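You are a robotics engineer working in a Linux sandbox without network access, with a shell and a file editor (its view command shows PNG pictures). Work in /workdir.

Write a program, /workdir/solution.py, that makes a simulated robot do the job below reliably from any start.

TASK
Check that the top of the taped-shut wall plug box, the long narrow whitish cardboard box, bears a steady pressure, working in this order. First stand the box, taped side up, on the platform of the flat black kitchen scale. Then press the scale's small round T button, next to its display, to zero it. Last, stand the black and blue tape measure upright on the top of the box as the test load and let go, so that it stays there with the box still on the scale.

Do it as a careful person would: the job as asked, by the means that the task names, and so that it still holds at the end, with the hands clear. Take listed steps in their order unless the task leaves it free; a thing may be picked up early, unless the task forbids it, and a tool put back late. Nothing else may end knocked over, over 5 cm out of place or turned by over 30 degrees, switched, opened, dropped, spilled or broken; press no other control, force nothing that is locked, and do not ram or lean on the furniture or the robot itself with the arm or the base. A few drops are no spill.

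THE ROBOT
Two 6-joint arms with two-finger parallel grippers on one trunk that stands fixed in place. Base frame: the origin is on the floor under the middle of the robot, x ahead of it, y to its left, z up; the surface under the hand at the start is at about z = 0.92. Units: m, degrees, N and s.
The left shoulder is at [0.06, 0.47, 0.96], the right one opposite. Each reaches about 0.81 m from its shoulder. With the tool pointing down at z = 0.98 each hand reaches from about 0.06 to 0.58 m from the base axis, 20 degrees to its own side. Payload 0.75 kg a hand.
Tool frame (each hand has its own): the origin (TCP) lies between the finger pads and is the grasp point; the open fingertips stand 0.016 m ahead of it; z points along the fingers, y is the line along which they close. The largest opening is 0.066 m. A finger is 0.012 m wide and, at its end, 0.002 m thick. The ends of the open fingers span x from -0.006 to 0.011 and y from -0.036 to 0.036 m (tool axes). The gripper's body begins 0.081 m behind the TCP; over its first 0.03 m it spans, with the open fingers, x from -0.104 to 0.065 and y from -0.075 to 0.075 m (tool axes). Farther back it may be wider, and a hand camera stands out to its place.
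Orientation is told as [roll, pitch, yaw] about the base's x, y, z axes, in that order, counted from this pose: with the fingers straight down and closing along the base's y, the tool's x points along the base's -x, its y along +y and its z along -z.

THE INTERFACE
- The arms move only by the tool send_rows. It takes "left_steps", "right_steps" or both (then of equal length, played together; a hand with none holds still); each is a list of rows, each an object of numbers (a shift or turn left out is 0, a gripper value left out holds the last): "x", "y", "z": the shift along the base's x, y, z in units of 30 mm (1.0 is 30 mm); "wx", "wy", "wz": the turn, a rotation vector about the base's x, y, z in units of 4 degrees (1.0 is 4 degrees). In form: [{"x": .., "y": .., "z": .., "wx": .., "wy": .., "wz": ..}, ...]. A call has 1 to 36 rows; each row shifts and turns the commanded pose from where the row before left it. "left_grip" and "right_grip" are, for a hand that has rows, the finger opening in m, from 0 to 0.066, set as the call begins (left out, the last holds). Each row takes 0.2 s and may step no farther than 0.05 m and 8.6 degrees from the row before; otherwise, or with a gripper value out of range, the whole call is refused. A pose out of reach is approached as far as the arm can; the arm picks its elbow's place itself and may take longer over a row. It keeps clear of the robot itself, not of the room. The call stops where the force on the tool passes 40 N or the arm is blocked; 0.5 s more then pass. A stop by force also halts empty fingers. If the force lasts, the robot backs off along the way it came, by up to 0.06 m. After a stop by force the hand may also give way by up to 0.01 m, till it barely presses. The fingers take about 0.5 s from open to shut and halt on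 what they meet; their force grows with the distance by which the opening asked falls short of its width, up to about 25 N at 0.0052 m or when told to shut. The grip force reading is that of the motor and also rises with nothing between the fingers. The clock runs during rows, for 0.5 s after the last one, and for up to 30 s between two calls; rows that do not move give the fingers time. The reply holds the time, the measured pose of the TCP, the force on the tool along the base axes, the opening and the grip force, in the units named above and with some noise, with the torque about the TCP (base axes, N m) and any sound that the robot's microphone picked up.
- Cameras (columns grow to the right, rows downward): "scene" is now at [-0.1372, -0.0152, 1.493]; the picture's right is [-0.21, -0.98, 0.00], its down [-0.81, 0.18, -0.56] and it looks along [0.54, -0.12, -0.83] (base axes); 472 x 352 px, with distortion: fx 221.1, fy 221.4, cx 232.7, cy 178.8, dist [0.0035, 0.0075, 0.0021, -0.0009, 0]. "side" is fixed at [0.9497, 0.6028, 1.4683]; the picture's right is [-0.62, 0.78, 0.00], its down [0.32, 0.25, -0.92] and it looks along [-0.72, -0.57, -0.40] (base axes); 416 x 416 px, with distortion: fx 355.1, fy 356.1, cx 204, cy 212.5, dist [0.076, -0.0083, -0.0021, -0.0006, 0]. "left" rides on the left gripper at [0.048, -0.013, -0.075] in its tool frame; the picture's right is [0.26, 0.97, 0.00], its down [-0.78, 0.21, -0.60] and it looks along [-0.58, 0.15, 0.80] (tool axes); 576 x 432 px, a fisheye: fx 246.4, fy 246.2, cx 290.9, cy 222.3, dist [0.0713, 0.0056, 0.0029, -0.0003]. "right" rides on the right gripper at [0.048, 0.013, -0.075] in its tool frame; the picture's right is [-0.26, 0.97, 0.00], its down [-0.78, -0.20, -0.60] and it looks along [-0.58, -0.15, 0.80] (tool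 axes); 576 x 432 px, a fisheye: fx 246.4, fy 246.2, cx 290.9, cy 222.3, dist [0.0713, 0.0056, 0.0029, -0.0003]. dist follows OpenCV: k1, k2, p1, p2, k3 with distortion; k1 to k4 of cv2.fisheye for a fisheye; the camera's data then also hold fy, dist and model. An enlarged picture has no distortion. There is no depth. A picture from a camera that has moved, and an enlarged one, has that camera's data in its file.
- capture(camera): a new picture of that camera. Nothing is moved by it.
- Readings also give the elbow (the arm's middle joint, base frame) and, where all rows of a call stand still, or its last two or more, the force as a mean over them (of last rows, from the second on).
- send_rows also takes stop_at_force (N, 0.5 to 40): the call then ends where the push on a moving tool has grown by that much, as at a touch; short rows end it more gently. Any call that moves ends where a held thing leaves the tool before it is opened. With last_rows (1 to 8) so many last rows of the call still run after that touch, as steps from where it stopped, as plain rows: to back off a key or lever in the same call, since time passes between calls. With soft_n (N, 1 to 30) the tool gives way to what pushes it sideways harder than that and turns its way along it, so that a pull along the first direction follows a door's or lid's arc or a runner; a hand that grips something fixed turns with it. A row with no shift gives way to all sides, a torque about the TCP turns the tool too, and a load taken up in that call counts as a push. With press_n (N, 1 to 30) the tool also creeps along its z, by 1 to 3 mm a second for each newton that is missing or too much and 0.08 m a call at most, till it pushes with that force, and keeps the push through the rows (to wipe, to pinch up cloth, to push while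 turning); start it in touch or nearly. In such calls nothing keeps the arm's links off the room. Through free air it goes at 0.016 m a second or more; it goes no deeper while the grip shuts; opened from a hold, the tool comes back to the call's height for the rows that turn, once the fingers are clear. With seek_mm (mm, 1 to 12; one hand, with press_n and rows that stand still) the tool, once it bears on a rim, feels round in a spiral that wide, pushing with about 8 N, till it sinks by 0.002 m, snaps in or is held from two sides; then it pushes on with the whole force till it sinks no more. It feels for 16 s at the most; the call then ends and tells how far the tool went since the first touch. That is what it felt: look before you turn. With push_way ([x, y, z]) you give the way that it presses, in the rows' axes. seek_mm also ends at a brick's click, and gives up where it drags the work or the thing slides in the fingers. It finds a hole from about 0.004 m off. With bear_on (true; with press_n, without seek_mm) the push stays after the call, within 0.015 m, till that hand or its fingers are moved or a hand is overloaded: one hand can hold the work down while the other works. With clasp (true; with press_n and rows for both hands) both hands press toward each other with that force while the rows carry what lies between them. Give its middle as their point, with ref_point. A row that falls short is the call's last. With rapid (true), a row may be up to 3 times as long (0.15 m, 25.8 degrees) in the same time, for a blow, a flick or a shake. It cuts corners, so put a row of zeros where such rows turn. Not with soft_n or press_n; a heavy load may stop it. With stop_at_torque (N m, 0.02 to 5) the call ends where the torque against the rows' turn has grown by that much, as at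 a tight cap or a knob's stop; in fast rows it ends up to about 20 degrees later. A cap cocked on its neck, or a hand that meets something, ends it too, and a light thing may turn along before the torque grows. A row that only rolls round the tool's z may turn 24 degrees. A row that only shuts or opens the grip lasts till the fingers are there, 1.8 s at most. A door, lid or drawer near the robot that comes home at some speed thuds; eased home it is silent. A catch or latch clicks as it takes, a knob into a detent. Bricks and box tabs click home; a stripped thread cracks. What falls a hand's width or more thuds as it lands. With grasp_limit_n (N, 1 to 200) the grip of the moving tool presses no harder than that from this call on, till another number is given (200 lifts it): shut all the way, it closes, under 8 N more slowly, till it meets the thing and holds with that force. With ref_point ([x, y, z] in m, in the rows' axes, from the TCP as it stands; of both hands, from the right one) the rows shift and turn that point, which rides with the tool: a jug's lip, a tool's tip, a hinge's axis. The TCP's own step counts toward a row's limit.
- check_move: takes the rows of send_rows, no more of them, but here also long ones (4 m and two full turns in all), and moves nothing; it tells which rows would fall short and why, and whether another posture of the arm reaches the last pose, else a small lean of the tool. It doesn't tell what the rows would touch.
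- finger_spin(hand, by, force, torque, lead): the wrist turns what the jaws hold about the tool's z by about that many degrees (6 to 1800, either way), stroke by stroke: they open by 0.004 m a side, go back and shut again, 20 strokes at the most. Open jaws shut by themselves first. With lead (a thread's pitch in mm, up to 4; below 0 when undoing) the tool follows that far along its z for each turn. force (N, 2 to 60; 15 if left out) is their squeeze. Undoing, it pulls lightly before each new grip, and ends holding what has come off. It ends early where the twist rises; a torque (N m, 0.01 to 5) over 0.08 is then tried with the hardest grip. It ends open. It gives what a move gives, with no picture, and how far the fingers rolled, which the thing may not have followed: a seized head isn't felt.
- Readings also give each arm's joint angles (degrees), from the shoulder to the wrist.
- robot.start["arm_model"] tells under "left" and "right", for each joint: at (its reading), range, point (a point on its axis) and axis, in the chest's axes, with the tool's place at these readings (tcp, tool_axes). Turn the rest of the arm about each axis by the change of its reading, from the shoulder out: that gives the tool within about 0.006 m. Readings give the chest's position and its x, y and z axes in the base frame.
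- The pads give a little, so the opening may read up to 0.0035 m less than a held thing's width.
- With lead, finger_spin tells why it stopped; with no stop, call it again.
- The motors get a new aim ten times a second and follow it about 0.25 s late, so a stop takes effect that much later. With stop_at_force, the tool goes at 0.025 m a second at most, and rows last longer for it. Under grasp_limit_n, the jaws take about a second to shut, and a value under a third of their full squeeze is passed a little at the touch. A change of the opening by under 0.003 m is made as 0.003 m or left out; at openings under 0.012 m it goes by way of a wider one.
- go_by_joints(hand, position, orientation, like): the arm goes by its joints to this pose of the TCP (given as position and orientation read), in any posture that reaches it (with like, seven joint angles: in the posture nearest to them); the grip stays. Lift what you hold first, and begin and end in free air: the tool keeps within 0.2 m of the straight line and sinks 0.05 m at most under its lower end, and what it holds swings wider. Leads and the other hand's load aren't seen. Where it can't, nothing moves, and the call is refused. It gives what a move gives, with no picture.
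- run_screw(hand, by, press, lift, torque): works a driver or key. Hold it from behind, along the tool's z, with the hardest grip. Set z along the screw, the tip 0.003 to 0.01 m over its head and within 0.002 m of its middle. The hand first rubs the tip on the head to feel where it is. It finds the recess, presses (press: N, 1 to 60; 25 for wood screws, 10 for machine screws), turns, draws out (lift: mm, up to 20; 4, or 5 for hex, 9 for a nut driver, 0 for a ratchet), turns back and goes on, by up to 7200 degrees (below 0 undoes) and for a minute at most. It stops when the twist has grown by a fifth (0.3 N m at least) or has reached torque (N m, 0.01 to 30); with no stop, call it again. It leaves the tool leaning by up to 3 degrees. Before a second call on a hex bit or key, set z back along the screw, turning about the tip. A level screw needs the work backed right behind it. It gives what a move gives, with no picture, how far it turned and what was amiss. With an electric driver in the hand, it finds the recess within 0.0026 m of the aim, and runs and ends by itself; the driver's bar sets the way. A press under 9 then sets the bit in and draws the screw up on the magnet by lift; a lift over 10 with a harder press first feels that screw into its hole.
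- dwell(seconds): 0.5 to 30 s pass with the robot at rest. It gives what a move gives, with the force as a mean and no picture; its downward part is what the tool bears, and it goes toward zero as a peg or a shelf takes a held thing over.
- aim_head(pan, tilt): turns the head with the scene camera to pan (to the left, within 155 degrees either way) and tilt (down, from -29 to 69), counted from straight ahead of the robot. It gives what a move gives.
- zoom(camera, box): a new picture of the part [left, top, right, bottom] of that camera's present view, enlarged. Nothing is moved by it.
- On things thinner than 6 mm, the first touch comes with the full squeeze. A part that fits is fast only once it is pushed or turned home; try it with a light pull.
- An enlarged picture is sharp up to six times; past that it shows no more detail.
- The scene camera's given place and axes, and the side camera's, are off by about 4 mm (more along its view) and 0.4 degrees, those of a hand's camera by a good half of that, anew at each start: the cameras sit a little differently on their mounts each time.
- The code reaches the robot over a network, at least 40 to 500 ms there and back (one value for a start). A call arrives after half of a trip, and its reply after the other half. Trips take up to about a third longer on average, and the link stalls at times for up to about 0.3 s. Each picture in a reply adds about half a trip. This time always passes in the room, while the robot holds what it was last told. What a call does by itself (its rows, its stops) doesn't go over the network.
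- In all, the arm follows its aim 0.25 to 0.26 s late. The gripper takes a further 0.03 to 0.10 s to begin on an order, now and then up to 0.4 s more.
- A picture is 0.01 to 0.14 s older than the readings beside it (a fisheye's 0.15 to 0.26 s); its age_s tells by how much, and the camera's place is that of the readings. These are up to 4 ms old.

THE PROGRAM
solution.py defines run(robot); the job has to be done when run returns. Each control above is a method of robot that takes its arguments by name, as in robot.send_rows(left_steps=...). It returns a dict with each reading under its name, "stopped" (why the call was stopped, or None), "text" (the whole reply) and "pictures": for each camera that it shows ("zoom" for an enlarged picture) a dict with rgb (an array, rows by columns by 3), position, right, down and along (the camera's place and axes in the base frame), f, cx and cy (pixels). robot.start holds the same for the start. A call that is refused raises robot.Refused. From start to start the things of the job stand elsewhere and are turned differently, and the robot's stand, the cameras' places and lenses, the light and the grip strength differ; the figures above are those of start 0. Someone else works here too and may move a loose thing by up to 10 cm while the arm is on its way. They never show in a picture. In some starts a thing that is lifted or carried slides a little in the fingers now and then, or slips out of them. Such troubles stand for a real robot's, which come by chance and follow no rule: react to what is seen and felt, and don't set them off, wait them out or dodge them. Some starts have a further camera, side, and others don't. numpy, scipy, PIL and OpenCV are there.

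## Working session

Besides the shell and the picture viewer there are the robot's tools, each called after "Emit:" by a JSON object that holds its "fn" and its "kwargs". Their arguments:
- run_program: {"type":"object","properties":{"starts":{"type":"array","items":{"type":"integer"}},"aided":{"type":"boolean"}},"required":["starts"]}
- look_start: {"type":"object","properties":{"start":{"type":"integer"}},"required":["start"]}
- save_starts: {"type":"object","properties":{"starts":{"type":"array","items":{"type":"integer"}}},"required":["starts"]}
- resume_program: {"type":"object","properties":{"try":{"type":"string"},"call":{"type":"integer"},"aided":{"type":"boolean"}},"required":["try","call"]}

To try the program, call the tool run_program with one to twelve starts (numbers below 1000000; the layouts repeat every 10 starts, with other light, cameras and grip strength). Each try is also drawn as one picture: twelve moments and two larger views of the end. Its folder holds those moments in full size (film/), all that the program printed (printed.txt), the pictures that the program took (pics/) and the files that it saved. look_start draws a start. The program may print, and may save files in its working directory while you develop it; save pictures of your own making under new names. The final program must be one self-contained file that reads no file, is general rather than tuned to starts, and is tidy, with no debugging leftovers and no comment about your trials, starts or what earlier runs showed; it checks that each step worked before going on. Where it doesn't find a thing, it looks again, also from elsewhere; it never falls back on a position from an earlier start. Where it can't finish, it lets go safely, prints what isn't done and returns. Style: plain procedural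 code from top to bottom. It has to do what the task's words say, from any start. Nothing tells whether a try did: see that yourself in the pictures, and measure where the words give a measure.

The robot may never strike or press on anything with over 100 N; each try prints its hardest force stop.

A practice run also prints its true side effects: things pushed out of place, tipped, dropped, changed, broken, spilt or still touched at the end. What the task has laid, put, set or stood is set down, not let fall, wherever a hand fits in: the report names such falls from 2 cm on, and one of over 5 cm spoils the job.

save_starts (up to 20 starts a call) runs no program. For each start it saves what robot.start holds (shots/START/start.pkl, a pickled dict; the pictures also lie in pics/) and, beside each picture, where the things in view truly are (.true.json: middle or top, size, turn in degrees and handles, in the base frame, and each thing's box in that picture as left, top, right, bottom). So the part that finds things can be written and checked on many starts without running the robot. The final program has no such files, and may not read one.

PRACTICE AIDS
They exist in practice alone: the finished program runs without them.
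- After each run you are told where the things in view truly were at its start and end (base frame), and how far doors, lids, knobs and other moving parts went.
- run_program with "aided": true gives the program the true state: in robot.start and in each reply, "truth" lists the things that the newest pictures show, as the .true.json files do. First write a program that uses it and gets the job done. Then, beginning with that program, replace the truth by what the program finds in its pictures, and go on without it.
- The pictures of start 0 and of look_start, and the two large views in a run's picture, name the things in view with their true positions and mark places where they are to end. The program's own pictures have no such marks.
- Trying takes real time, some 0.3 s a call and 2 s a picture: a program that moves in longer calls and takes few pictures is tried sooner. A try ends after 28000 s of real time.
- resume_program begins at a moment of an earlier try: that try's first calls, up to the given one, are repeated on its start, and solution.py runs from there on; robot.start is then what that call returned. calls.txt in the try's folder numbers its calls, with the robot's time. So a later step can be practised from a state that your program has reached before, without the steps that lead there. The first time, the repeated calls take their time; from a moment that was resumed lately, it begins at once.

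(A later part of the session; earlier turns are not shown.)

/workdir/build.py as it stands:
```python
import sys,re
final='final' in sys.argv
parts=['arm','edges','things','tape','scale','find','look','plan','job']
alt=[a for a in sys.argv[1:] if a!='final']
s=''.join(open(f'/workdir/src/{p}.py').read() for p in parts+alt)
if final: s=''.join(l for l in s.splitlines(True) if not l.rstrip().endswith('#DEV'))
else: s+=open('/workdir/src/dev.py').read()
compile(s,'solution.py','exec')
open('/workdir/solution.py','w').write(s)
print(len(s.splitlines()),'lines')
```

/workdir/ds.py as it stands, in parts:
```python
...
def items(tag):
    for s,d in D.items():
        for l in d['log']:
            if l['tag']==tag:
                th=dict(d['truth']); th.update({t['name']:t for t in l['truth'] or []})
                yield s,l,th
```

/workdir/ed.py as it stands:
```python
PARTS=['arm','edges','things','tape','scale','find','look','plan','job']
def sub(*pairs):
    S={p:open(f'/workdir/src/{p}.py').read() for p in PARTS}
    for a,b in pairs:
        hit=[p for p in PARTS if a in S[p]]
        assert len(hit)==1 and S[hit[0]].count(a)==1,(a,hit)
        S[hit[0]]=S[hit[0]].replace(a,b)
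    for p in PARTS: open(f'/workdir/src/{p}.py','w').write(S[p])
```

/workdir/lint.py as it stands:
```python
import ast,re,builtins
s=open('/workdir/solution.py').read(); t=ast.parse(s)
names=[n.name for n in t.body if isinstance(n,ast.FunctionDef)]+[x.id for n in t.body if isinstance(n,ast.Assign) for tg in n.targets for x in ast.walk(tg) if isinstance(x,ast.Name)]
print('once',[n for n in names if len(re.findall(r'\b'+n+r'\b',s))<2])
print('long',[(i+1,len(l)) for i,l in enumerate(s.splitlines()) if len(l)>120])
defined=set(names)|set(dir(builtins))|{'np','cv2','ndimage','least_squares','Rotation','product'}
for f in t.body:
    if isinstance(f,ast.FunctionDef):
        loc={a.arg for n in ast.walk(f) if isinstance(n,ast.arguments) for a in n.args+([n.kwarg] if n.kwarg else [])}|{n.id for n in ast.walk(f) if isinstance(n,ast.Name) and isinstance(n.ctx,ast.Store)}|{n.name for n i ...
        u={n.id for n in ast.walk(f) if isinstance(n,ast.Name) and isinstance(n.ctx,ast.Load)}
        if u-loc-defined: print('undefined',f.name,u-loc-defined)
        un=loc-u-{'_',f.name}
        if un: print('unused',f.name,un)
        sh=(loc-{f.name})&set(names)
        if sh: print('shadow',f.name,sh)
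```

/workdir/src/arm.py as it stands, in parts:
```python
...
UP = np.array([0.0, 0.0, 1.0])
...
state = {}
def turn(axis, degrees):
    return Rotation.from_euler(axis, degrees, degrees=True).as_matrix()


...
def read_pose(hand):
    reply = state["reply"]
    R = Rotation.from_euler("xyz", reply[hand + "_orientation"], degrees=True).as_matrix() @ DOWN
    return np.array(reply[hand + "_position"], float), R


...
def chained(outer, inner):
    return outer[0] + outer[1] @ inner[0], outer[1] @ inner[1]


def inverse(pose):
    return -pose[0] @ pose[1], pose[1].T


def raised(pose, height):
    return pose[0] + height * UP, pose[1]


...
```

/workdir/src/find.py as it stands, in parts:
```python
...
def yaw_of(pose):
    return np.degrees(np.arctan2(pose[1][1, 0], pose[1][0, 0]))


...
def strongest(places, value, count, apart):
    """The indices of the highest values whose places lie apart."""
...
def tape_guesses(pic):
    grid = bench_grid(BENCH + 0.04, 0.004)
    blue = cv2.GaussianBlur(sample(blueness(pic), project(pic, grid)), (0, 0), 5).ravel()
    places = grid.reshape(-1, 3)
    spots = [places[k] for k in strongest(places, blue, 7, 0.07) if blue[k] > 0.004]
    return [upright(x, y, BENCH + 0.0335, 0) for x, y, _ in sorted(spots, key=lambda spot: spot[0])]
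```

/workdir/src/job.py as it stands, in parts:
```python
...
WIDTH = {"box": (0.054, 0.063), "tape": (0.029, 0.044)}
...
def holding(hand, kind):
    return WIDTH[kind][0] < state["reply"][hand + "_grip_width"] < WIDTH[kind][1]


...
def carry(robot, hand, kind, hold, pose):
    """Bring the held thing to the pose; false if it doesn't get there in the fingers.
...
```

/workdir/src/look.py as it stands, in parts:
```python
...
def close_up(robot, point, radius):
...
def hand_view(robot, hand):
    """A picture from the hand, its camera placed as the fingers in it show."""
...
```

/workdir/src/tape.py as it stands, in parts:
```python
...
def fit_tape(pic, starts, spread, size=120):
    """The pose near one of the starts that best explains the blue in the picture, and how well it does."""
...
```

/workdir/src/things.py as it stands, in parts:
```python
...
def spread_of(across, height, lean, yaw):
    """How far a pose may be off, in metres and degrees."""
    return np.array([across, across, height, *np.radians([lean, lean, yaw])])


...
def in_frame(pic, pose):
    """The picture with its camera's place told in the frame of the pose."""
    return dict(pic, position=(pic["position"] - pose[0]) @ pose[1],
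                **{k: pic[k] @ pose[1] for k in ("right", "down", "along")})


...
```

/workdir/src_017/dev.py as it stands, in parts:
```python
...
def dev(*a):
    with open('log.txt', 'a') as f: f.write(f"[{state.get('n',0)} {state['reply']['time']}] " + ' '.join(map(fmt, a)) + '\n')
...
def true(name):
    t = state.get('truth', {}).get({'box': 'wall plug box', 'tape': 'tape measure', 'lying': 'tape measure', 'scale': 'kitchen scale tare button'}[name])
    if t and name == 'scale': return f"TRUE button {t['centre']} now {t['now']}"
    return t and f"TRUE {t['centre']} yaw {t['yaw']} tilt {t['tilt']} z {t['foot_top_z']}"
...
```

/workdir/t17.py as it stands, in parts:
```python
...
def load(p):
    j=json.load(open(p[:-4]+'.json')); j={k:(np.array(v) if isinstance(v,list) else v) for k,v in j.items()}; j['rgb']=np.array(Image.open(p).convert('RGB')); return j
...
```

```bash
cd /workdir && python3 - <<'E'
from ed import sub
sub(('''def level_box(robot, hand, hold):''','''def hold_on_tape(robot, hand, hold):
    """The hold as the hand's camera sees it now, for the tape measure may have slid down in the fingers."""
    pic = in_frame(hand_view(robot, hand), chained(read_pose(hand), inverse(hold)))
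    starts = [(-depth * UP, turn("z", yaw)) for depth in (0.018, 0, 0.036) for yaw in (0, 180)]
    pose, match = fit_tape(pic, starts, spread_of(0.002, 0.006, 3, 2))
    dev("seat", pose[0] * 1e3, match, true("tape"))  #DEV
    return raised(hold, -pose[0][2]) if match > 0.7 else hold


def level_box(robot, hand, hold):'''),
('''    """Take the box or the tape measure along the planned route and stand it down; put it back if the way fails."""
''','''    """Take the box or the tape measure along the planned route and stand it down.

    It is put back, to be taken anew, if it slides far on being lifted or if the way fails."""
'''),
('''        for count, pose in enumerate(route):
            going = carry(robot, hand, kind, hold, pose)
''','''        gripped_at = hold[0][2] + state["bias"][2]
        for count, pose in enumerate(route):
            going = carry(robot, hand, kind, hold, pose)
            if going and kind == "tape":
                hold = hold_on_tape(robot, hand, hold)
            if going and count == 0 and hold[0][2] + state["bias"][2] > gripped_at + 0.018:
                state["slides"] += 1
                dev("SLID", hold[0][2] + state["bias"][2] - gripped_at)  #DEV
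                going = state["slides"] > 4
'''),
('''    state.update(reply=robot.start, sag=0.0, done=0)''','''    state.update(reply=robot.start, sag=0.0, slides=0, done=0)'''),
('''            return "the box or the tape measure wasn't found standing"''','''            return "the " + ("box" if box is None else "tape measure") + " wasn't found standing"'''),
('''            if holding(hand, "box") or holding(hand, "tape"):''','''            if any(holding(hand, kind) for kind in WIDTH):'''),
('''(0.012, 0.050))''','''(0.012, 0.05))'''))
E
python3 build.py && cat odd.py
```

```text
1094 lines
import sys,glob,re
for d in sorted(glob.glob('/workdir/runs/'+sys.argv[1])):
    L=open(d+'/log.txt').read().splitlines(); seq=[]; odd=[]; mins={}
    for l in L:
        m=re.match(r'\[(\d+) ([\d.]+)\] (.*)',l)
        if not m: continue
        n,t,r=m.groups(); s=re.sub(r'\b0\.(\d)',r'.\1',r.replace(', ',' ').replace('TRUE ','T'))
        if r.startswith('ROUND'): seq.append('|'+r.split()[1][0])
        elif r.startswith('plan'): seq.append(r.split()[1][0].upper()+r.split()[2][0])
        elif r.startswith('button'): seq.append('P')
        elif r.startswith('STOP'): odd.append(f'{n} {s[:70]}')
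        elif r.startswith('held'):
            sh=eval(re.search(r'> (\[.*?\])',r).group(1)); e=eval(re.search(r'\] (\[.*?\])>',r).group(1))
            mins['held']=min(mins.get('held',1),max(sh))
            if max(sh)<0.75 or abs(e[1])>7: odd.append(f'{n} {s}')
        elif r.startswith(('hand sees','box','tape','scale','panel')):
            k=r.split(' <')[0].replace('hand sees ','h'); v=float(r.split('> ')[1].split()[0]); mins[k]=min(mins.get(k,1),v)
            if v<{'hscale':0.6,'tape':0.9,'htape':0.8}.get(k,0.75): odd.append(f'{n} {s}')
        elif r.startswith('fingers'):
            v=float(r.split()[-1]); mins['fing']=min(mins.get('fing',1),v)
        elif r.startswith('carried'):
            w=float(r.split('> ')[1].split()[0])
            if not (0.056<w<0.061 or 0.030<w<0.034): odd.append(f'{n} {s}')
        elif r.startswith('grip'):
            w=float(r.split()[1])
            if not (0.057<w<0.061 or 0.030<w<0.034): odd.append(f'{n} {s}')
    print('==',d.split('/')[-1],''.join(seq),' '.join(f'{k}={v:.2f}' for k,v in mins.items()))
    for o in odd[:int(sys.argv[2]) if len(sys.argv)>2 else 14]: print('   ',o[:190])
```

```bash
cd /workdir && sed -i "s/elif r.startswith('STOP'): odd/elif r.startswith('seat'):\n            v=float(r.split('] ')[1].split()[0]); mins['seat']=min(mins.get('seat',1),v)\n            if v<0.78 or abs(eval(r[5:r.index(']')+1])[2])>7: odd.append(f'{n} {s}')\n        elif r.startswith(('STOP','SLID')): odd/" odd.py && python3 odd.py '016_start410' 3
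```

```text
== 016_start410 |zBl|lP|zTr|l scale=0.93 box=0.89 tape=0.96 fing=0.73 hbox=0.85 held=0.82 hscale=0.77 htape=0.93
```

Emit:
{"fn": "run_program", "kwargs": {"starts": [410,418,419,34,64,3,28], "aided": true}}

```text
start 410: the program ran to its end; ended at 252 s after 141 calls; force stops 0; side effects: none; picture: runs/018_start410/film.png
truly, at the start (base frame, m): wall plug box middle [0.335, 0.104, 0.965], turned 167.0 degrees; kitchen scale pan top [0.548, -0.1, 0.938], turned -90.0 degrees; kitchen scale tare button middle [0.444, -0.155, 0.939], slid to -0.0 (shut 0.0, open 0.002); tape measure middle [0.3, -0.288, 0.953], turned 4.0 degrees; left batten screw middle [0.576, 0.39, 0.975], slid to 0.0 (shut 0.0, open 0.022); kitchen scale middle [0.53, -0.1, 0.929], turned -90.0 degrees; screw batten middle [0.58, 0.28, 0.942], turned -88.0 degrees; driver bit middle [0.715, 0.51, 1.134], turned to 0.0 degrees (shut 0.0, open 360.0)
truly, at the end (base frame, m): wall plug box middle [0.538, -0.091, 0.983], turned 131.0 degrees; kitchen scale pan top [0.548, -0.1, 0.938], turned -90.0 degrees; kitchen scale tare button middle [0.444, -0.155, 0.939], slid to -0.0 (shut 0.0, open 0.002); tape measure middle [0.541, -0.085, 1.061], turned 41.0 degrees; left batten screw middle [0.576, 0.39, 0.975], slid to 0.0 (shut 0.0, open 0.022); sanding block middle [0.55, -0.67, 0.936], turned -5.0 degrees; dented board middle [0.59, -0.42, 0.929], turned -89.0 degrees; driver bit middle [0.715, 0.51, 1.134], turned to 0.0 degrees (shut 0.0, open 360.0)
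truly, parts that move: kitchen scale tare button slides from 0 (shut) to 2 (open) mm: -0 at the start, -0 to 2 on the way, -0 at the end; left batten screw slides from 0 (shut) to 22 (open) mm: 0 at the start, 0 to 0 on the way, 0 at the end; driver bit turns from 0 (shut) to 360 (open) degrees: 0 at the start, 0 to 0 on the way, 0 at the end; right batten screw slides from 0 (shut) to 22 (open) mm: 0 at the start, 0 to 0 on the way, 0 at the end; middle batten screw slides from 0 (shut) to 22 (open) mm: 22 at the start, 22 to 22 on the way, 22 at the end
Done: the tape measure stands on the box on the zeroed scale.

start 418: the program ran to its end; ended at 227 s after 151 calls; force stops 0; side effects: none; picture: runs/018_start418/film.png
truly, at the start (base frame, m): wall plug box middle [0.377, 0.143, 0.965], turned -178.0 degrees; kitchen scale pan top [0.548, -0.1, 0.938], turned -90.0 degrees; kitchen scale tare button middle [0.444, -0.155, 0.939], slid to -0.0 (shut 0.0, open 0.002); tape measure middle [0.439, -0.293, 0.953], turned -122.0 degrees; kitchen scale middle [0.53, -0.1, 0.929], turned -90.0 degrees; right batten screw middle [0.584, 0.17, 0.975], slid to 0.0 (shut 0.0, open 0.022); screw batten middle [0.58, 0.28, 0.942], turned -88.0 degrees
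truly, at the end (base frame, m): wall plug box middle [0.538, -0.092, 0.983], turned 130.0 degrees; kitchen scale pan top [0.548, -0.1, 0.938], turned -90.0 degrees; kitchen scale tare button middle [0.444, -0.155, 0.939], slid to -0.0 (shut 0.0, open 0.002); tape measure middle [0.539, -0.091, 1.061], turned -151.0 degrees; left batten screw middle [0.576, 0.39, 0.975], slid to 0.0 (shut 0.0, open 0.022); sanding block middle [0.55, -0.67, 0.936], turned -5.0 degrees; dented board middle [0.59, -0.42, 0.929], turned -89.0 degrees; driver bit middle [0.715, 0.51, 1.134], turned to 0.0 degrees (shut 0.0, open 360.0)
truly, parts that move: kitchen scale tare button slides from 0 (shut) to 2 (open) mm: -0 at the start, -0 to 2 on the way, -0 at the end; right batten screw slides from 0 (shut) to 22 (open) mm: 0 at the start, 0 to 0 on the way, 0 at the end; driver bit turns from 0 (shut) to 360 (open) degrees: 0 at the start, 0 to 0 on the way, 0 at the end; left batten screw slides from 0 (shut) to 22 (open) mm: 0 at the start, 0 to 0 on the way, 0 at the end; middle batten screw slides from 0 (shut) to 22 (open) mm: 22 at the start, 22 to 22 on the way, 22 at the end
Done: the tape measure stands on the box on the zeroed scale.

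start 419: the program ran to its end; ended at 249 s after 148 calls; force stops 0; side effects: none; picture: runs/018_start419/film.png
truly, at the start (base frame, m): wall plug box middle [0.303, 0.226, 0.965], turned -109.0 degrees; kitchen scale pan top [0.548, 0.0, 0.938], turned -90.0 degrees; kitchen scale tare button middle [0.444, -0.055, 0.939], slid to -0.0 (shut 0.0, open 0.002); tape measure middle [0.358, -0.282, 0.953], turned -40.0 degrees; kitchen scale middle [0.53, 0.0, 0.929], turned -90.0 degrees; right batten screw middle [0.584, 0.27, 0.975], slid to 0.0 (shut 0.0, open 0.022)
truly, at the end (base frame, m): wall plug box middle [0.54, 0.007, 0.983], turned -49.0 degrees; kitchen scale pan top [0.548, 0.0, 0.938], turned -90.0 degrees; kitchen scale tare button middle [0.444, -0.055, 0.939], slid to -0.0 (shut 0.0, open 0.002); tape measure middle [0.541, 0.004, 1.061], turned 39.0 degrees; sanding block middle [0.55, -0.57, 0.936], turned -5.0 degrees; screw batten middle [0.58, 0.38, 0.942], turned -88.0 degrees; microwave power dial middle [0.576, -0.841, 1.114], turned to 180.0 degrees (shut 0.0, open 180.0)
truly, parts that move: kitchen scale tare button slides from 0 (shut) to 2 (open) mm: -0 at the start, -0 to 2 on the way, -0 at the end; right batten screw slides from 0 (shut) to 22 (open) mm: 0 at the start, 0 to 0 on the way, 0 at the end; microwave power dial turns from 0 (shut) to 180 (open) degrees: 180 at the start, 180 to 180 on the way, 180 at the end; middle batten screw slides from 0 (shut) to 22 (open) mm: 22 at the start, 22 to 22 on the way, 22 at the end; left batten screw slides from 0 (shut) to 22 (open) mm: 0 at the start, 0 to 0 on the way, 0 at the end
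Done: the tape measure stands on the box on the zeroed scale.

start 34: the program ran to its end; ended at 234 s after 149 calls; force stops 0; side effects: none; picture: runs/018_start34/film.png
truly, at the start (base frame, m): wall plug box middle [0.301, 0.195, 0.965], turned -56.0 degrees; kitchen scale pan top [0.548, 0.0, 0.938], turned -90.0 degrees; kitchen scale tare button middle [0.444, -0.055, 0.939], slid to -0.0 (shut 0.0, open 0.002); tape measure middle [0.307, -0.214, 0.953], turned 178.0 degrees; kitchen scale middle [0.53, 0.0, 0.929], turned -90.0 degrees; right batten screw middle [0.584, 0.27, 0.975], slid to 0.0 (shut 0.0, open 0.022); dented board middle [0.59, -0.32, 0.929], turned -89.0 degrees
truly, at the end (base frame, m): wall plug box middle [0.537, 0.006, 0.983], turned -51.0 degrees; kitchen scale pan top [0.548, 0.0, 0.938], turned -90.0 degrees; kitchen scale tare button middle [0.444, -0.055, 0.939], slid to -0.0 (shut 0.0, open 0.002); tape measure middle [0.541, 0.006, 1.061], turned -139.0 degrees; left batten screw middle [0.576, 0.49, 0.975], slid to 0.0 (shut 0.0, open 0.022); sanding block middle [0.55, -0.57, 0.936], turned -5.0 degrees; screw batten middle [0.58, 0.38, 0.942], turned -88.0 degrees; microwave power dial middle [0.577, -0.84, 1.114], turned to 180.0 degrees (shut 0.0, open 180.0)
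truly, parts that move: kitchen scale tare button slides from 0 (shut) to 2 (open) mm: -0 at the start, -0 to 2 on the way, -0 at the end; right batten screw slides from 0 (shut) to 22 (open) mm: 0 at the start, 0 to 0 on the way, 0 at the end; left batten screw slides from 0 (shut) to 22 (open) mm: 0 at the start, 0 to 0 on the way, 0 at the end; microwave power dial turns from 0 (shut) to 180 (open) degrees: 180 at the start, 180 to 180 on the way, 180 at the end; middle batten screw slides from 0 (shut) to 22 (open) mm: 22 at the start, 22 to 22 on the way, 22 at the end
Done: the tape measure stands on the box on the zeroed scale.

start 64: the program ran to its end; ended at 275 s after 171 calls; force stops 0; side effects: none; picture: runs/018_start64/film.png
truly, at the start (base frame, m): wall plug box middle [0.301, 0.195, 0.965], turned -56.0 degrees; kitchen scale pan top [0.548, 0.0, 0.938], turned -90.0 degrees; kitchen scale tare button middle [0.444, -0.055, 0.939], slid to -0.0 (shut 0.0, open 0.002); tape measure middle [0.307, -0.214, 0.953], turned 178.0 degrees; kitchen scale middle [0.53, 0.0, 0.929], turned -90.0 degrees; right batten screw middle [0.584, 0.27, 0.975], slid to 0.0 (shut 0.0, open 0.022); dented board middle [0.59, -0.32, 0.929], turned -89.0 degrees
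truly, at the end (base frame, m): wall plug box middle [0.538, 0.005, 0.983], turned -51.0 degrees; kitchen scale pan top [0.548, 0.0, 0.938], turned -90.0 degrees; kitchen scale tare button middle [0.444, -0.055, 0.939], slid to -0.0 (shut 0.0, open 0.002); tape measure middle [0.541, 0.007, 1.061], turned -138.0 degrees; sanding block middle [0.55, -0.57, 0.936], turned -5.0 degrees; middle batten screw middle [0.58, 0.38, 0.953], slid to 0.022 (shut 0.0, open 0.022); screw batten middle [0.58, 0.38, 0.942], turned -88.0 degrees; microwave power dial middle [0.576, -0.841, 1.114], turned to 180.0 degrees (shut 0.0, open 180.0)
truly, parts that move: kitchen scale tare button slides from 0 (shut) to 2 (open) mm: -0 at the start, -0 to 2 on the way, -0 at the end; right batten screw slides from 0 (shut) to 22 (open) mm: 0 at the start, 0 to 0 on the way, 0 at the end; left batten screw slides from 0 (shut) to 22 (open) mm: 0 at the start, 0 to 0 on the way, 0 at the end; microwave power dial turns from 0 (shut) to 180 (open) degrees: 180 at the start, 180 to 180 on the way, 180 at the end; middle batten screw slides from 0 (shut) to 22 (open) mm: 22 at the start, 22 to 22 on the way, 22 at the end
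Done: the tape measure stands on the box on the zeroed scale.

start 3: the program ran to its end; ended at 403 s after 250 calls; force stops 0; side effects: none; picture: runs/018_start3/film.png
truly, at the start (base frame, m): wall plug box middle [0.449, 0.148, 0.965], turned -5.0 degrees; kitchen scale pan top [0.548, 0.0, 0.938], turned -90.0 degrees; kitchen scale tare button middle [0.444, -0.055, 0.939], slid to -0.0 (shut 0.0, open 0.002); tape measure middle [0.325, -0.235, 0.953], turned -38.0 degrees; kitchen scale middle [0.53, 0.0, 0.929], turned -90.0 degrees; right batten screw middle [0.584, 0.27, 0.975], slid to 0.0 (shut 0.0, open 0.022)
truly, at the end (base frame, m): wall plug box middle [0.538, 0.01, 0.983], turned -50.0 degrees; kitchen scale pan top [0.548, 0.0, 0.938], turned -90.0 degrees; kitchen scale tare button middle [0.444, -0.055, 0.939], slid to -0.0 (shut 0.0, open 0.002); tape measure middle [0.532, 0.012, 1.061], turned 49.0 degrees; sanding block middle [0.55, -0.57, 0.936], turned -5.0 degrees; screw batten middle [0.58, 0.38, 0.942], turned -88.0 degrees; microwave power dial middle [0.577, -0.84, 1.114], turned to 180.0 degrees (shut 0.0, open 180.0)
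truly, parts that move: kitchen scale tare button slides from 0 (shut) to 2 (open) mm: -0 at the start, -0 to 2 on the way, -0 at the end; right batten screw slides from 0 (shut) to 22 (open) mm: 0 at the start, 0 to 0 on the way, 0 at the end; left batten screw slides from 0 (shut) to 22 (open) mm: 0 at the start, 0 to 0 on the way, 0 at the end; microwave power dial turns from 0 (shut) to 180 (open) degrees: 180 at the start, 180 to 180 on the way, 180 at the end; middle batten screw slides from 0 (shut) to 22 (open) mm: 22 at the start, 22 to 22 on the way, 22 at the end
Done: the tape measure stands on the box on the zeroed scale.

start 28: the program ran to its end; ended at 230 s after 148 calls; force stops 0; side effects: none; picture: runs/018_start28/film.png
truly, at the start (base frame, m): wall plug box middle [0.377, 0.143, 0.965], turned -178.0 degrees; kitchen scale pan top [0.548, -0.1, 0.938], turned -90.0 degrees; kitchen scale tare button middle [0.444, -0.155, 0.939], slid to -0.0 (shut 0.0, open 0.002); tape measure middle [0.439, -0.293, 0.953], turned -122.0 degrees; left batten screw middle [0.576, 0.39, 0.975], slid to 0.0 (shut 0.0, open 0.022); kitchen scale middle [0.53, -0.1, 0.929], turned -90.0 degrees; screw batten middle [0.58, 0.28, 0.942], turned -88.0 degrees; driver bit middle [0.715, 0.51, 1.134], turned to 0.0 degrees (shut 0.0, open 360.0); right batten screw middle [0.584, 0.17, 0.975], slid to 0.0 (shut 0.0, open 0.022)
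truly, at the end (base frame, m): wall plug box middle [0.539, -0.095, 0.983], turned 129.0 degrees; kitchen scale pan top [0.548, -0.1, 0.938], turned -90.0 degrees; kitchen scale tare button middle [0.444, -0.155, 0.939], slid to -0.0 (shut 0.0, open 0.002); tape measure middle [0.538, -0.094, 1.061], turned -151.0 degrees; left batten screw middle [0.576, 0.39, 0.975], slid to 0.0 (shut 0.0, open 0.022); sanding block middle [0.55, -0.67, 0.936], turned -5.0 degrees; dented board middle [0.59, -0.42, 0.929], turned -89.0 degrees; driver bit middle [0.715, 0.51, 1.134], turned to 0.0 degrees (shut 0.0, open 360.0)
truly, parts that move: kitchen scale tare button slides from 0 (shut) to 2 (open) mm: -0 at the start, -0 to 2 on the way, -0 at the end; left batten screw slides from 0 (shut) to 22 (open) mm: 0 at the start, 0 to 0 on the way, 0 at the end; driver bit turns from 0 (shut) to 360 (open) degrees: 0 at the start, 0 to 0 on the way, 0 at the end; right batten screw slides from 0 (shut) to 22 (open) mm: 0 at the start, 0 to 0 on the way, 0 at the end; middle batten screw slides from 0 (shut) to 22 (open) mm: 22 at the start, 22 to 22 on the way, 22 at the end
Done: the tape measure stands on the box on the zeroed scale.
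```

```bash
cd /workdir && python3 odd.py '018_*' 10
```

```text
== 018_start28 |zBl|lP|zTr|l scale=0.92 box=0.90 tape=0.57 fing=0.77 hbox=0.85 held=0.72 hscale=0.85 htape=0.96 seat=0.95
    10 tape <[.4334 -.2956 .9604] [.0 -.0 -178.8]> .5666
    11 tape <[.4381 -.2932 .9658] [-.2 -.1 56.1]> .6551
    36 held <[.381 .1434 .9971] [-.7 -.6 5.1]> [.72 .71 .71 .5] T[.375 .143 .997] yaw -175.0 tilt 1 z [.95 1.044]
== 018_start3 |zBl|zBl|zBl|lP|zTr|zTr|l scale=1.00 box=0.06 tape=0.21 fing=0.79 hbox=0.47 held=0.80 hscale=0.84 htape=0.94 seat=0.92
    18 hand sees box <[.4566 .1502 .963] [-.3 1.5 176.8]> .4675 T[.358 .184 .965] yaw -6.0 tilt 0 z [.92 1.01]
    24 box <[.5645 .0203 .9941] [.1 .1 138.0]> .075
    24 box <[.5574 .0227 .9968] [2.7 2.1 135.6]> .05833
    53 carried <[.3341 .1901 1.0311] [179.5 42.5 173.7]> .0543 T[.356 .184 .965] yaw -7.0 tilt 0 z [.92 1.01]
    54 SLID .05117
    55 STOP stopped in row 1 (left hand): the held thing left the tool; the c
    55 carried <[.3344 .1902 1.0334] [179.7 42.4 174.1]> .0101 T[.356 .184 .965] yaw -7.0 tilt 0 z [.92 1.01]
    61 box <[.5689 .0174 .9904] [-.0 -.1 139.1]> .06667
    61 box <[.5554 .0225 .9989] [1.5 1.6 137.6]> .08333
    104 held <[.511 .0514 1.002] [-.1 -14.4 128.8]> [.93] T[.505 .043 1.015] yaw -51.0 tilt 15 z [.946 1.084]
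== 018_start34 |zBl|lP|zTr|l scale=0.97 box=0.92 tape=0.99 fing=0.75 hbox=0.99 held=0.85 hscale=0.91 htape=0.96 seat=0.96
== 018_start410 |zBl|lP|zTr|l scale=0.97 box=0.90 tape=0.96 fing=0.75 hbox=0.83 held=0.78 hscale=0.76 htape=0.94 seat=0.97
== 018_start418 |zBl|lP|zTr|l scale=0.97 box=0.91 tape=0.65 fing=0.72 hbox=0.88 held=0.77 hscale=0.85 htape=0.94 seat=0.95
    10 tape <[.4292 -.2934 .9618] [-.4 -.1 54.1]> .6487
== 018_start419 |zBl|lP|zTr|l scale=0.72 box=0.91 tape=0.96 fing=0.74 hbox=1.00 held=0.94 hscale=0.84 htape=0.97 seat=0.97
    5 scale <[.5313 .0047 .9388] [-.1 -1.4 -180.0]> .7179
== 018_start64 |zBl|zBl|lP|zTr|l scale=0.97 box=0.03 tape=0.98 fing=0.78 hbox=0.21 held=0.91 hscale=0.88 htape=0.95 seat=0.96
    21 hand sees box <[.2958 .2048 .9423] [1.2 -4.4 125.6]> .2078 T[.387 .231 .965] yaw -55.0 tilt 0 z [.92 1.01]
    27 box <[.5671 .0219 .991] [.0 .0 134.1]> .03333
    27 box <[.5452 .0224 .9822] [.4 -9.1 121.2]> .075
```

```bash
cd /workdir && awk '/ROUND zero/{n++} n>=4' runs/018_start3/log.txt | grep -v ' in \| off\|fingers' | cut -c1-200 | head -50; echo; head -8 runs/018_start28/log.txt | cut -c1-200; head -6 runs/018_start418/log.txt | cut -c1-200
```

```text
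[172 265.4] ROUND zero TRUE [0.538, 0.01, 0.983] yaw -50.0 tilt 0 z [0.938, 1.028] TRUE [0.325, -0.235, 0.953] yaw -38.0 tilt 1 z [0.92, 0.987]
[172 265.4] plan tape right <[-0.004, 0.0, 0.01] [180.0, 60.0, 180.0]> <[0.542, 0.0182, 1.0615] [0.0, 0.0, 50.0]>
[176 280.2] hand sees tape <[0.3277, -0.2457, 0.9589] [-1.7, 0.3, -38.5]> 0.9499 TRUE [0.325, -0.235, 0.953] yaw -38.0 tilt 1 z [0.92, 0.987]
[179 285.4] hand sees tape <[0.3305, -0.2463, 0.9576] [-2.0, 0.2, -39.0]> 0.9633 TRUE [0.325, -0.235, 0.953] yaw -38.0 tilt 1 z [0.92, 0.987]
[182 290.7] hand sees tape <[0.3306, -0.2455, 0.9573] [-2.1, -0.0, -39.3]> 0.9405 TRUE [0.325, -0.235, 0.953] yaw -38.0 tilt 1 z [0.92, 0.987]
[189 301.9] grip 0.0317 21.9 <[-0.0026, -0.0, 0.0092] [-175.5, 60.3, -176.2]> TRUE [0.323, -0.237, 0.953] yaw -39.0 tilt 0 z [0.92, 0.987]
[191 304.3] carried <[0.3295, -0.243, 1.0069] [-176.2, 60.3, 146.6]> 0.0327 TRUE [0.329, -0.238, 0.953] yaw -36.0 tilt 1 z [0.92, 0.987]
[193 305.5] seat [1.8, -1.1, -42.5] 0.9611 TRUE [0.329, -0.238, 0.953] yaw -36.0 tilt 1 z [0.92, 0.987]
[193 305.5] SLID 0.04249
[196 317.2] left TRUE [0.329, -0.238, 0.953] yaw -36.0 tilt 1 z [0.92, 0.987]
[199 317.2] box <[0.542, 0.0182, 0.9706] [-0.5, 0.0, 129.4]> 1
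[201 317.2] tape <[0.6146, 0.0033, 1.0662] [0.4, 0.1, 1.5]> 0.2066
[202 317.2] tape <[0.3239, -0.228, 0.9537] [0.5, 0.0, -34.5]> 0.9616
[203 317.2] ROUND zero TRUE [0.538, 0.01, 0.983] yaw -50.0 tilt 0 z [0.938, 1.028] TRUE [0.329, -0.238, 0.953] yaw -36.0 tilt 1 z [0.92, 0.987]
[203 317.2] plan tape right <[-0.004, 0.0, 0.01] [180.0, 60.0, 180.0]> <[0.542, 0.0182, 1.0615] [0.0, 0.0, 50.0]>
[207 334.6] hand sees tape <[0.335, -0.2504, 0.9579] [-1.3, -0.6, -36.2]> 0.9651 TRUE [0.329, -0.238, 0.953] yaw -36.0 tilt 1 z [0.92, 0.987]
[210 339.7] hand sees tape <[0.3356, -0.2484, 0.9572] [-1.4, -0.8, -36.6]> 0.9623 TRUE [0.329, -0.238, 0.953] yaw -36.0 tilt 1 z [0.92, 0.987]
[213 344.6] hand sees tape <[0.3357, -0.2476, 0.9574] [-1.7, -1.0, -37.0]> 0.943 TRUE [0.329, -0.238, 0.953] yaw -36.0 tilt 1 z [0.92, 0.987]
[220 354.6] grip 0.0317 21.5 <[-0.0027, -0.0, 0.0074] [-175.9, 61.0, -176.5]> TRUE [0.328, -0.239, 0.953] yaw -36.0 tilt 0 z [0.92, 0.987]
[222 357.2] carried <[0.3338, -0.2457, 1.0056] [-175.1, 61.0, 149.9]> 0.0317 TRUE [0.329, -0.238, 0.993] yaw -34.0 tilt 2 z [0.958, 1.029]
[224 358.3] seat [-0.4, -0.3, -0.3] 0.9183 TRUE [0.329, -0.238, 0.994] yaw -34.0 tilt 2 z [0.959, 1.029]
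[227 369.8] carried <[0.4263, -0.1281, 1.1181] [-176.4, 61.3, -127.0]> 0.0317 TRUE [0.423, -0.126, 1.114] yaw 48.0 tilt 6 z [1.077, 1.151]
[229 370.9] seat [-0.2, -0.2, 0.2] 0.9839 TRUE [0.423, -0.126, 1.113] yaw 48.0 tilt 5 z [1.076, 1.15]
[231 372.9] hand sees box <[0.5361, 0.0061, 0.9704] [2.1, 1.4, 130.5]> 1 TRUE [0.538, 0.01, 0.983] yaw -50.0 tilt 0 z [0.938, 1.028]
[233 378.9] carried <[0.5349, 0.0077, 1.0967] [-175.4, 60.5, -126.1]> 0.0317 TRUE [0.53, 0.011, 1.09] yaw 49.0 tilt 7 z [1.052, 1.129]
[235 380.0] seat [-0.7, -0.1, -2.6] 0.9807 TRUE [0.53, 0.011, 1.091] yaw 49.0 tilt 7 z [1.052, 1.129]
[237 383.1] carried <[0.5348, 0.0084, 1.0748] [-175.7, 61.1, -126.3]> 0.0317 TRUE [0.53, 0.012, 1.069] yaw 49.0 tilt 8 z [1.03, 1.107]
[239 384.7] down 1.071 TRUE [0.538, 0.01, 0.983] yaw -50.0 tilt 0 z [0.938, 1.028] TRUE [0.53, 0.011, 1.065] yaw 49.0 tilt 8 z [1.027, 1.104]
[244 398.2] left TRUE [0.532, 0.012, 1.061] yaw 49.0 tilt 1 z [1.027, 1.095]
[247 398.2] box <[0.5424, 0.0183, 0.9702] [-0.4, 0.0, 129.4]> 0.9
[249 398.2] tape <[0.5325, 0.0203, 1.0559] [0.3, -0.1, 48.4]> 0.9621
[250 398.2] ROUND load TRUE [0.538, 0.01, 0.983] yaw -50.0 tilt 0 z [0.938, 1.028] TRUE [0.532, 0.012, 1.061] yaw 49.0 tilt 1 z [1.027, 1.095]

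[5 7.1] scale <[0.5357, -0.1051, 0.9418] [-0.6, -0.2, -0.3]> 0.9231
[8 7.1] box <[0.3793, 0.1409, 0.9699] [-0.2, -0.2, 1.9]> 0.9833
[10 7.1] tape <[0.4334, -0.2956, 0.9604] [0.0, -0.0, -178.8]> 0.5666
[11 7.1] tape <[0.4381, -0.2932, 0.9658] [-0.2, -0.1, 56.1]> 0.6551
[12 7.1] tape <[0.4402, -0.2985, 0.9624] [0.3, 0.0, -121.8]> 0.9894
[13 7.1] ROUND zero TRUE [0.377, 0.143, 0.965] yaw -178.0 tilt 0 z [0.92, 1.01] TRUE [0.439, -0.293, 0.953] yaw -122.0 tilt 1 z [0.92, 0.987]
[13 7.1] plan box left <[-0.032, 0.0, 0.023] [180.0, 55.0, 180.0]> <[0.5454, -0.0952, 0.983] [0.0, 0.0, -50.3]>
[17 31.8] fingers left [0.6, -1.0, 3.2] 0.8018
[5 10.8] scale <[0.5281, -0.1054, 0.9359] [-0.8, 0.4, -0.3]> 0.9658
[8 10.8] box <[0.3724, 0.1406, 0.9655] [-0.2, 0.2, 1.9]> 0.9833
[10 10.8] tape <[0.4292, -0.2934, 0.9618] [-0.4, -0.1, 54.1]> 0.6487
[11 10.8] tape <[0.4344, -0.2996, 0.9556] [0.2, 0.0, -121.5]> 0.9859
[12 10.8] ROUND zero TRUE [0.377, 0.143, 0.965] yaw -178.0 tilt 0 z [0.92, 1.01] TRUE [0.439, -0.293, 0.953] yaw -122.0 tilt 1 z [0.92, 0.987]
[12 10.8] plan box left <[-0.032, 0.0, 0.023] [180.0, 55.0, 180.0]> <[0.5378, -0.0955, 0.983] [0.0, 0.0, -50.3]>
```

```bash
cd /workdir && ls runs/018_start28/pics | grep png | head -20 | tr '\n' ' '; cat t17.py
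```

```text
000_left.png 000_right.png 000_scene.png 000_side.png 005_scene.png 006_zoom.png 007_zoom.png 008_scene.png 009_zoom.png 010_scene.png 011_zoom.png 012_zoom.png 013_zoom.png 015_zoom.png 020_left.png 024_left.png 028_left.png 031_left.png 043_zoom.png 046_zoom.png import json,glob,sys
from PIL import Image
for f in ('arm','edges','things','tape','scale','find'): exec(open(f'/workdir/src/{f}.py').read())
def load(p):
    j=json.load(open(p[:-4]+'.json')); j={k:(np.array(v) if isinstance(v,list) else v) for k,v in j.items()}; j['rgb']=np.array(Image.open(p).convert('RGB')); return j
if __name__=='__main__':
    rows=[]
    for p in sys.argv[1:]:
        pic=load('runs/'+p+'.png'); b=(np.dstack([blueness(pic)]*3)*255).astype(np.uint8)
        rows.append(np.vstack([cv2.resize(x,(480,360)) for x in (pic['rgb'],b)]))
    Image.fromarray(np.hstack(rows)).save('v/m.png')
```

```bash
cd /workdir && python3 t17.py 018_start28/pics/011_zoom 018_start28/pics/012_zoom 018_start28/pics/013_zoom && python3 - <<'E'
exec(open('t17.py').read().split("if __name__")[0])
sc=load('runs/018_start28/pics/010_scene.png'); G=tape_guesses(sc)
print([np.round(g[0][:2],3).tolist() for g in G])
for g,n in zip(G,('011','012','013')):
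    pic=load(f'runs/018_start28/pics/{n}_zoom.png')
    pos=g[0]
    for _ in range(2):
        p,m=fit_tape(pic,[(pos,turn('z',y)) for y in range(0,360,20)],spread_of(0.012,0.005,0.6,12)); print(n,np.round(p[0],3),round(yaw_of(p)),round(m,2))
        pos=np.r_[p[0][:2],g[0][2]]
E
```

```text
[[0.364, -0.316], [0.38, -0.244], [0.432, -0.292], [0.448, -0.22], [0.476, -0.348], [0.5, -0.272], [0.696, -0.4]]
011 [ 0.433 -0.296  0.96 ] -179 0.57
011 [ 0.439 -0.298  0.963] -122 0.99
012 [ 0.438 -0.293  0.966] 56 0.66
012 [ 0.441 -0.299  0.961] -122 0.99
013 [ 0.44  -0.298  0.962] -122 0.99
013 [ 0.447 -0.302  0.956] -122 0.99
```

View /workdir/v/m.png

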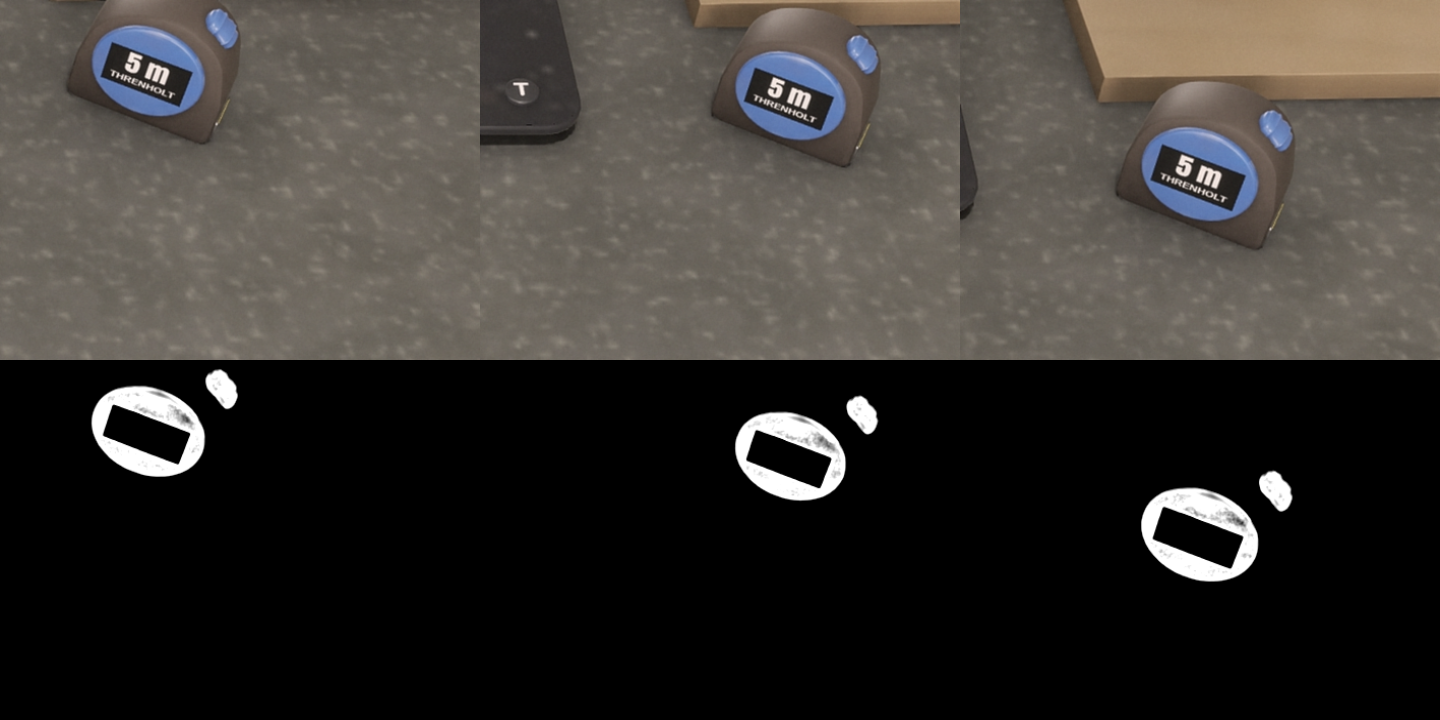

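```bash
cd /workdir && cat > t26.py <<'E'
exec(open('t17.py').read().split("if __name__")[0])
import re,collections
T={0:(0.3,-0.288),1:(0.419,-0.259),3:(0.325,-0.235),4:(0.307,-0.214),8:(0.439,-0.293),9:(0.358,-0.282)}
for d in glob.glob('runs/01[2346]_*'):
    m=re.search(r'ROUND \w+ TRUE .*? TRUE \[([-\d.]+), ([-\d.]+)',open(d+'/log.txt').read())
    if m: T.setdefault(int(d.split('start')[1])%10,tuple(map(float,m.groups())))
res=collections.Counter(); worst=[]
for d in sorted(glob.glob('runs/01[234568]_*')):
    s=sorted(glob.glob(d+'/pics/*_scene.png'))[1]
    G=tape_guesses(load(s)); t=T[int(d.split('start')[1])%10]
    e=[np.linalg.norm(g[0][:2]-t) for g in G]; k=int(np.argmin(e))
    res[(k,len(G))]+=1; worst.append((round(e[k],3),d))
print(sorted(res.items())); print(sorted(worst)[-4:])
E
python3 t26.py; python3 - <<'E'
from ed import sub
sub(('''(0, 0), 5).ravel()
    places = grid.reshape(-1, 3)
    spots = [places[k] for k in strongest(places, blue, 7, 0.07) if blue[k] > 0.004]
''','''(0, 0), 5)
    places, peaks = grid.reshape(-1, 3), (blue * (blue == ndimage.maximum_filter(blue, 15))).ravel()
    spots = [places[k] for k in strongest(places, peaks, 7, 0.05) if peaks[k] > 0.004]
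'''))
E
python3 t26.py
```

```text
[((0, 1), 1), ((0, 2), 6), ((0, 3), 4), ((0, 4), 3), ((0, 5), 6), ((0, 6), 6), ((0, 7), 9), ((1, 4), 1), ((1, 5), 3), ((1, 6), 4), ((1, 7), 17), ((2, 7), 3)]
[(np.float64(0.031), 'runs/013_start23'), (np.float64(0.031), 'runs/014_start60'), (np.float64(0.032), 'runs/016_start413'), (np.float64(0.034), 'runs/015_start107')]
[((0, 1), 7), ((0, 2), 23), ((0, 3), 33)]
[(np.float64(0.031), 'runs/013_start23'), (np.float64(0.031), 'runs/014_start60'), (np.float64(0.032), 'runs/016_start413'), (np.float64(0.034), 'runs/015_start107')]
```

```bash
cd /workdir && python3 - <<'E'
from ed import sub
sub(('''    starts = [(guess[0], turn("z", yaw)) for yaw in range(0, 360, 20)]
    pose, match = fit_tape(close_up(robot, guess[0], 0.09), starts, spread_of(0.012, 0.005, 0.6, 12))
    dev("tape", pose, match)  #DEV
    return pose if match > 0.85 else None
''','''    pic, middle = close_up(robot, guess[0], 0.09), guess[0]
    for least in (0.94, 0.85):
        starts = [(middle, turn("z", yaw)) for yaw in range(0, 360, 20)]
        pose, match = fit_tape(pic, starts, spread_of(0.012, 0.005, 0.6, 12))
        dev("tape", pose, match)  #DEV
        if match > least:
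            return pose
        middle = np.r_[pose[0][:2], middle[2]]
    return None
'''))
E
python3 build.py && python3 lint.py; cat src/scale.py; grep -n 'mid\|def ' lint.py | head
```

```text
1099 lines
once []
long [(1079, 125), (1086, 229), (1090, 153), (1095, 198)]
unused panel_edges {'pose', 'eye'}
unused scale_edges {'pose', 'eye'}
undefined dev {'a'}
undefined run {'pickle', 'Spy'}


# The scale in a picture

DISPLAY = np.array([-0.0865, 0.0, 0.0])
BUTTON = np.array([-0.086, -0.0553, 0.003])
PAN = np.array([0.018, 0.0, 0.0])


def flat_grid(xs, ys, z):
    return np.stack(np.meshgrid(xs, ys, [z], indexing="ij"), -1)[:, :, 0]


def frame_of(centre, long, short):
    ring = [centre + [a * long, b * short, 0] for a, b in ((-1, -1), (1, -1), (1, 1), (-1, 1))]
    return [(ring[i - 1], ring[i]) for i in range(4)]


def panel_edges(pose=None, eye=None):
    """The display's frame and the letter T on the button, in the frame of the scale's top."""
    letter = [(BUTTON + a, BUTTON + b) for a, b in (
        ([0.0045, -0.004, 0], [0.0045, 0.004, 0]), ([-0.005, -0.001, 0], [0.003, -0.001, 0]),
        ([0.003, 0.001, 0], [-0.005, 0.001, 0]))]
    return dotted(frame_of(DISPLAY, 0.0125, 0.0305) + letter, 0.003, 6)


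def scale_edges(pose=None, eye=None):
    """The display's frame and the rim of the scale's top."""
    rim = [([-0.09, -0.085, -0.002], [0.09, -0.085, -0.002]), ([0.11, -0.065, -0.001], [0.11, 0.065, -0.001]),
           ([0.09, 0.085, -0.002], [-0.09, 0.085, -0.002])]
    return dotted(frame_of(DISPLAY, 0.0125, 0.0305) + [edge[::-1] for edge in rim], 0.006, 8)


def fit_scale(pic, pose, spread):
    return fit_edges(pic, without_print(whiteness(pic), 5), pose, scale_edges, spread, (6, 5, 4, 3, 2, 2, 1.5, 1))


def fit_panel(pic, pose, spread):
    return fit_edges(pic, whiteness(pic), pose, panel_edges, spread, (12, 10, 8, 6, 4, 3, 2, 2, 1.5, 1.5, 1, 1))


def display_text(pic, scale):
    """'zero' or 'load' as the display shows, or None where it can't be read."""
    grid = flat_grid(np.linspace(0.0105, -0.0105, 43), np.linspace(0.0285, -0.0285, 115), 0.0)
    grey = sample(pic["rgb"][..., 1].astype(np.float32), project(pic, placed(scale, DISPLAY + grid)))
    paper = without_print(grey, 15)
    if paper.min() < 0.45 * paper.max():
        return None
    ink = grey < 0.62 * paper
    labels, _ = ndimage.label(ink.sum(axis=0) >= 3)
    glyphs = [ink[:, part[0]] for part in ndimage.find_objects(labels)]
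    if not glyphs or not 40 < ink.sum() < 0.5 * ink.size:
        return None
    holes, _ = ndimage.label(ndimage.binary_fill_holes(glyphs[0]) & ~glyphs[0])
    tall = [part[0].stop - part[0].start for part in ndimage.find_objects(holes)]
    span = np.ptp(np.flatnonzero(labels))
    return "zero" if span < 68 and max(tall, default=0) >= 16 else "load"
```

```bash
cd /workdir && sed -n '/^def move/,/^def press_button/p' src/job.py; grep -v ' in \| off\|fingers' runs/018_start3/log.txt | sed -n '8,24p' | cut -c1-190
```

```text
def move(robot, kind, start, plan, scale, box):
    """Take the box or the tape measure along the planned route and stand it down.

    It is put back, to be taken anew, if it slides far on being lifted or if the way fails."""
    hand, hold, (lifted, entry, hover), goal = plan
    dev("plan", kind, hand, hold, goal)  #DEV
    staging = goal[0][2] < BENCH + HALF[kind][2] + 0.005
    legs = 5 if kind == "box" and not staging else 1
    route = [lifted] + [(p, goal[1]) for p in np.linspace(entry[0], hover[0], legs + 1)]
    hold = take(robot, hand, kind, start, hold)
    if hold:
        state["bias"], state["sag"] = read_pose(hand)[0] - chained(start, hold)[0], 0.0
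        gripped_at = hold[0][2] + state["bias"][2]
        for count, pose in enumerate(route):
            going = carry(robot, hand, kind, hold, pose)
            if going and kind == "tape":
                hold = hold_on_tape(robot, hand, hold)
            if going and count == 0 and hold[0][2] + state["bias"][2] > gripped_at + 0.018:
                state["slides"] += 1
                dev("SLID", hold[0][2] + state["bias"][2] - gripped_at)  #DEV
                going = state["slides"] > 4
            if going and not staging and kind == "box" and count > 0:
                going = scale_in_place(robot, scale)
            if going and not staging and kind == "tape" and count == 1:
                going = aim_at_box(robot, hand, hold, box)
            if not going:
                goal, staging = start, True
                for pose in route[:min(count, 2)][::-1]:
                    carry(robot, hand, kind, hold, pose)
                break
        carry(robot, hand, kind, hold, raised(goal, 0.015))
        if holding(hand, kind):
            set_down(robot, hand, None if staging else scale)
    withdraw(robot, hand)
    dev("left", true(kind))  #DEV


def press_button(robot, scale, box, depth):
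[21 48.1] left TRUE [0.358, 0.184, 0.965] yaw -6.0 tilt 0 z [0.92, 1.01]
[24 48.1] box <[0.5645, 0.0203, 0.9941] [0.1, 0.1, 138.0]> 0.075
[24 48.1] box <[0.5574, 0.0227, 0.9968] [2.7, 2.1, 135.6]> 0.05833
[25 48.1] box <[0.3596, 0.1931, 0.9553] [-0.7, -0.0, 174.5]> 0.9417
[27 48.1] tape <[0.3205, -0.2264, 0.9523] [0.5, -0.0, -36.6]> 0.9542
[28 48.1] ROUND zero TRUE [0.358, 0.184, 0.965] yaw -6.0 tilt 0 z [0.92, 1.01] TRUE [0.325, -0.235, 0.953] yaw -38.0 tilt 1 z [0.92, 0.987]
[28 48.1] plan box left <[0.032, -0.0, 0.023] [180.0, 40.0, -0.0]> <[0.5417, 0.0178, 0.983] [0.0, 0.0, 130.1]>
[32 64.1] hand sees box <[0.3687, 0.1912, 0.968] [-0.7, 1.7, 176.0]> 1 TRUE [0.358, 0.184, 0.965] yaw -6.0 tilt 0 z [0.92, 1.01]
[35 68.8] hand sees box <[0.3672, 0.1894, 0.9673] [-0.6, 1.7, 175.7]> 0.9091 TRUE [0.358, 0.184, 0.965] yaw -6.0 tilt 0 z [0.92, 1.01]
[38 73.1] hand sees box <[0.3662, 0.1879, 0.9664] [-0.5, 2.1, 175.8]> 0.9467 TRUE [0.358, 0.184, 0.965] yaw -6.0 tilt 0 z [0.92, 1.01]
[41 76.8] hand sees box <[0.3662, 0.1879, 0.9667] [-0.4, 2.1, 175.7]> 0.9342 TRUE [0.358, 0.184, 0.965] yaw -6.0 tilt 0 z [0.92, 1.01]
[44 80.5] hand sees box <[0.3659, 0.1877, 0.967] [-0.3, 2.0, 175.7]> 0.9221 TRUE [0.358, 0.184, 0.965] yaw -6.0 tilt 0 z [0.92, 1.01]
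[51 90.3] grip 0.0589 15 <[0.0315, 0.0, 0.0218] [179.1, 42.0, -0.8]> TRUE [0.358, 0.185, 0.965] yaw -6.0 tilt 0 z [0.92, 1.01]
[53 92.8] carried <[0.3341, 0.1901, 1.0311] [179.5, 42.5, 173.7]> 0.0543 TRUE [0.356, 0.184, 0.965] yaw -7.0 tilt 0 z [0.92, 1.01]
[54 92.8] held <[0.3557, 0.1918, 0.9574] [-0.7, -0.6, 173.6]> [0.91] TRUE [0.356, 0.184, 0.965] yaw -7.0 tilt 0 z [0.92, 1.01]
[54 92.8] SLID 0.05117
[55 94.8] carried <[0.3344, 0.1902, 1.0334] [179.7, 42.4, 174.1]> 0.0101 TRUE [0.356, 0.184, 0.965] yaw -7.0 tilt 0 z [0.92, 1.01]
```

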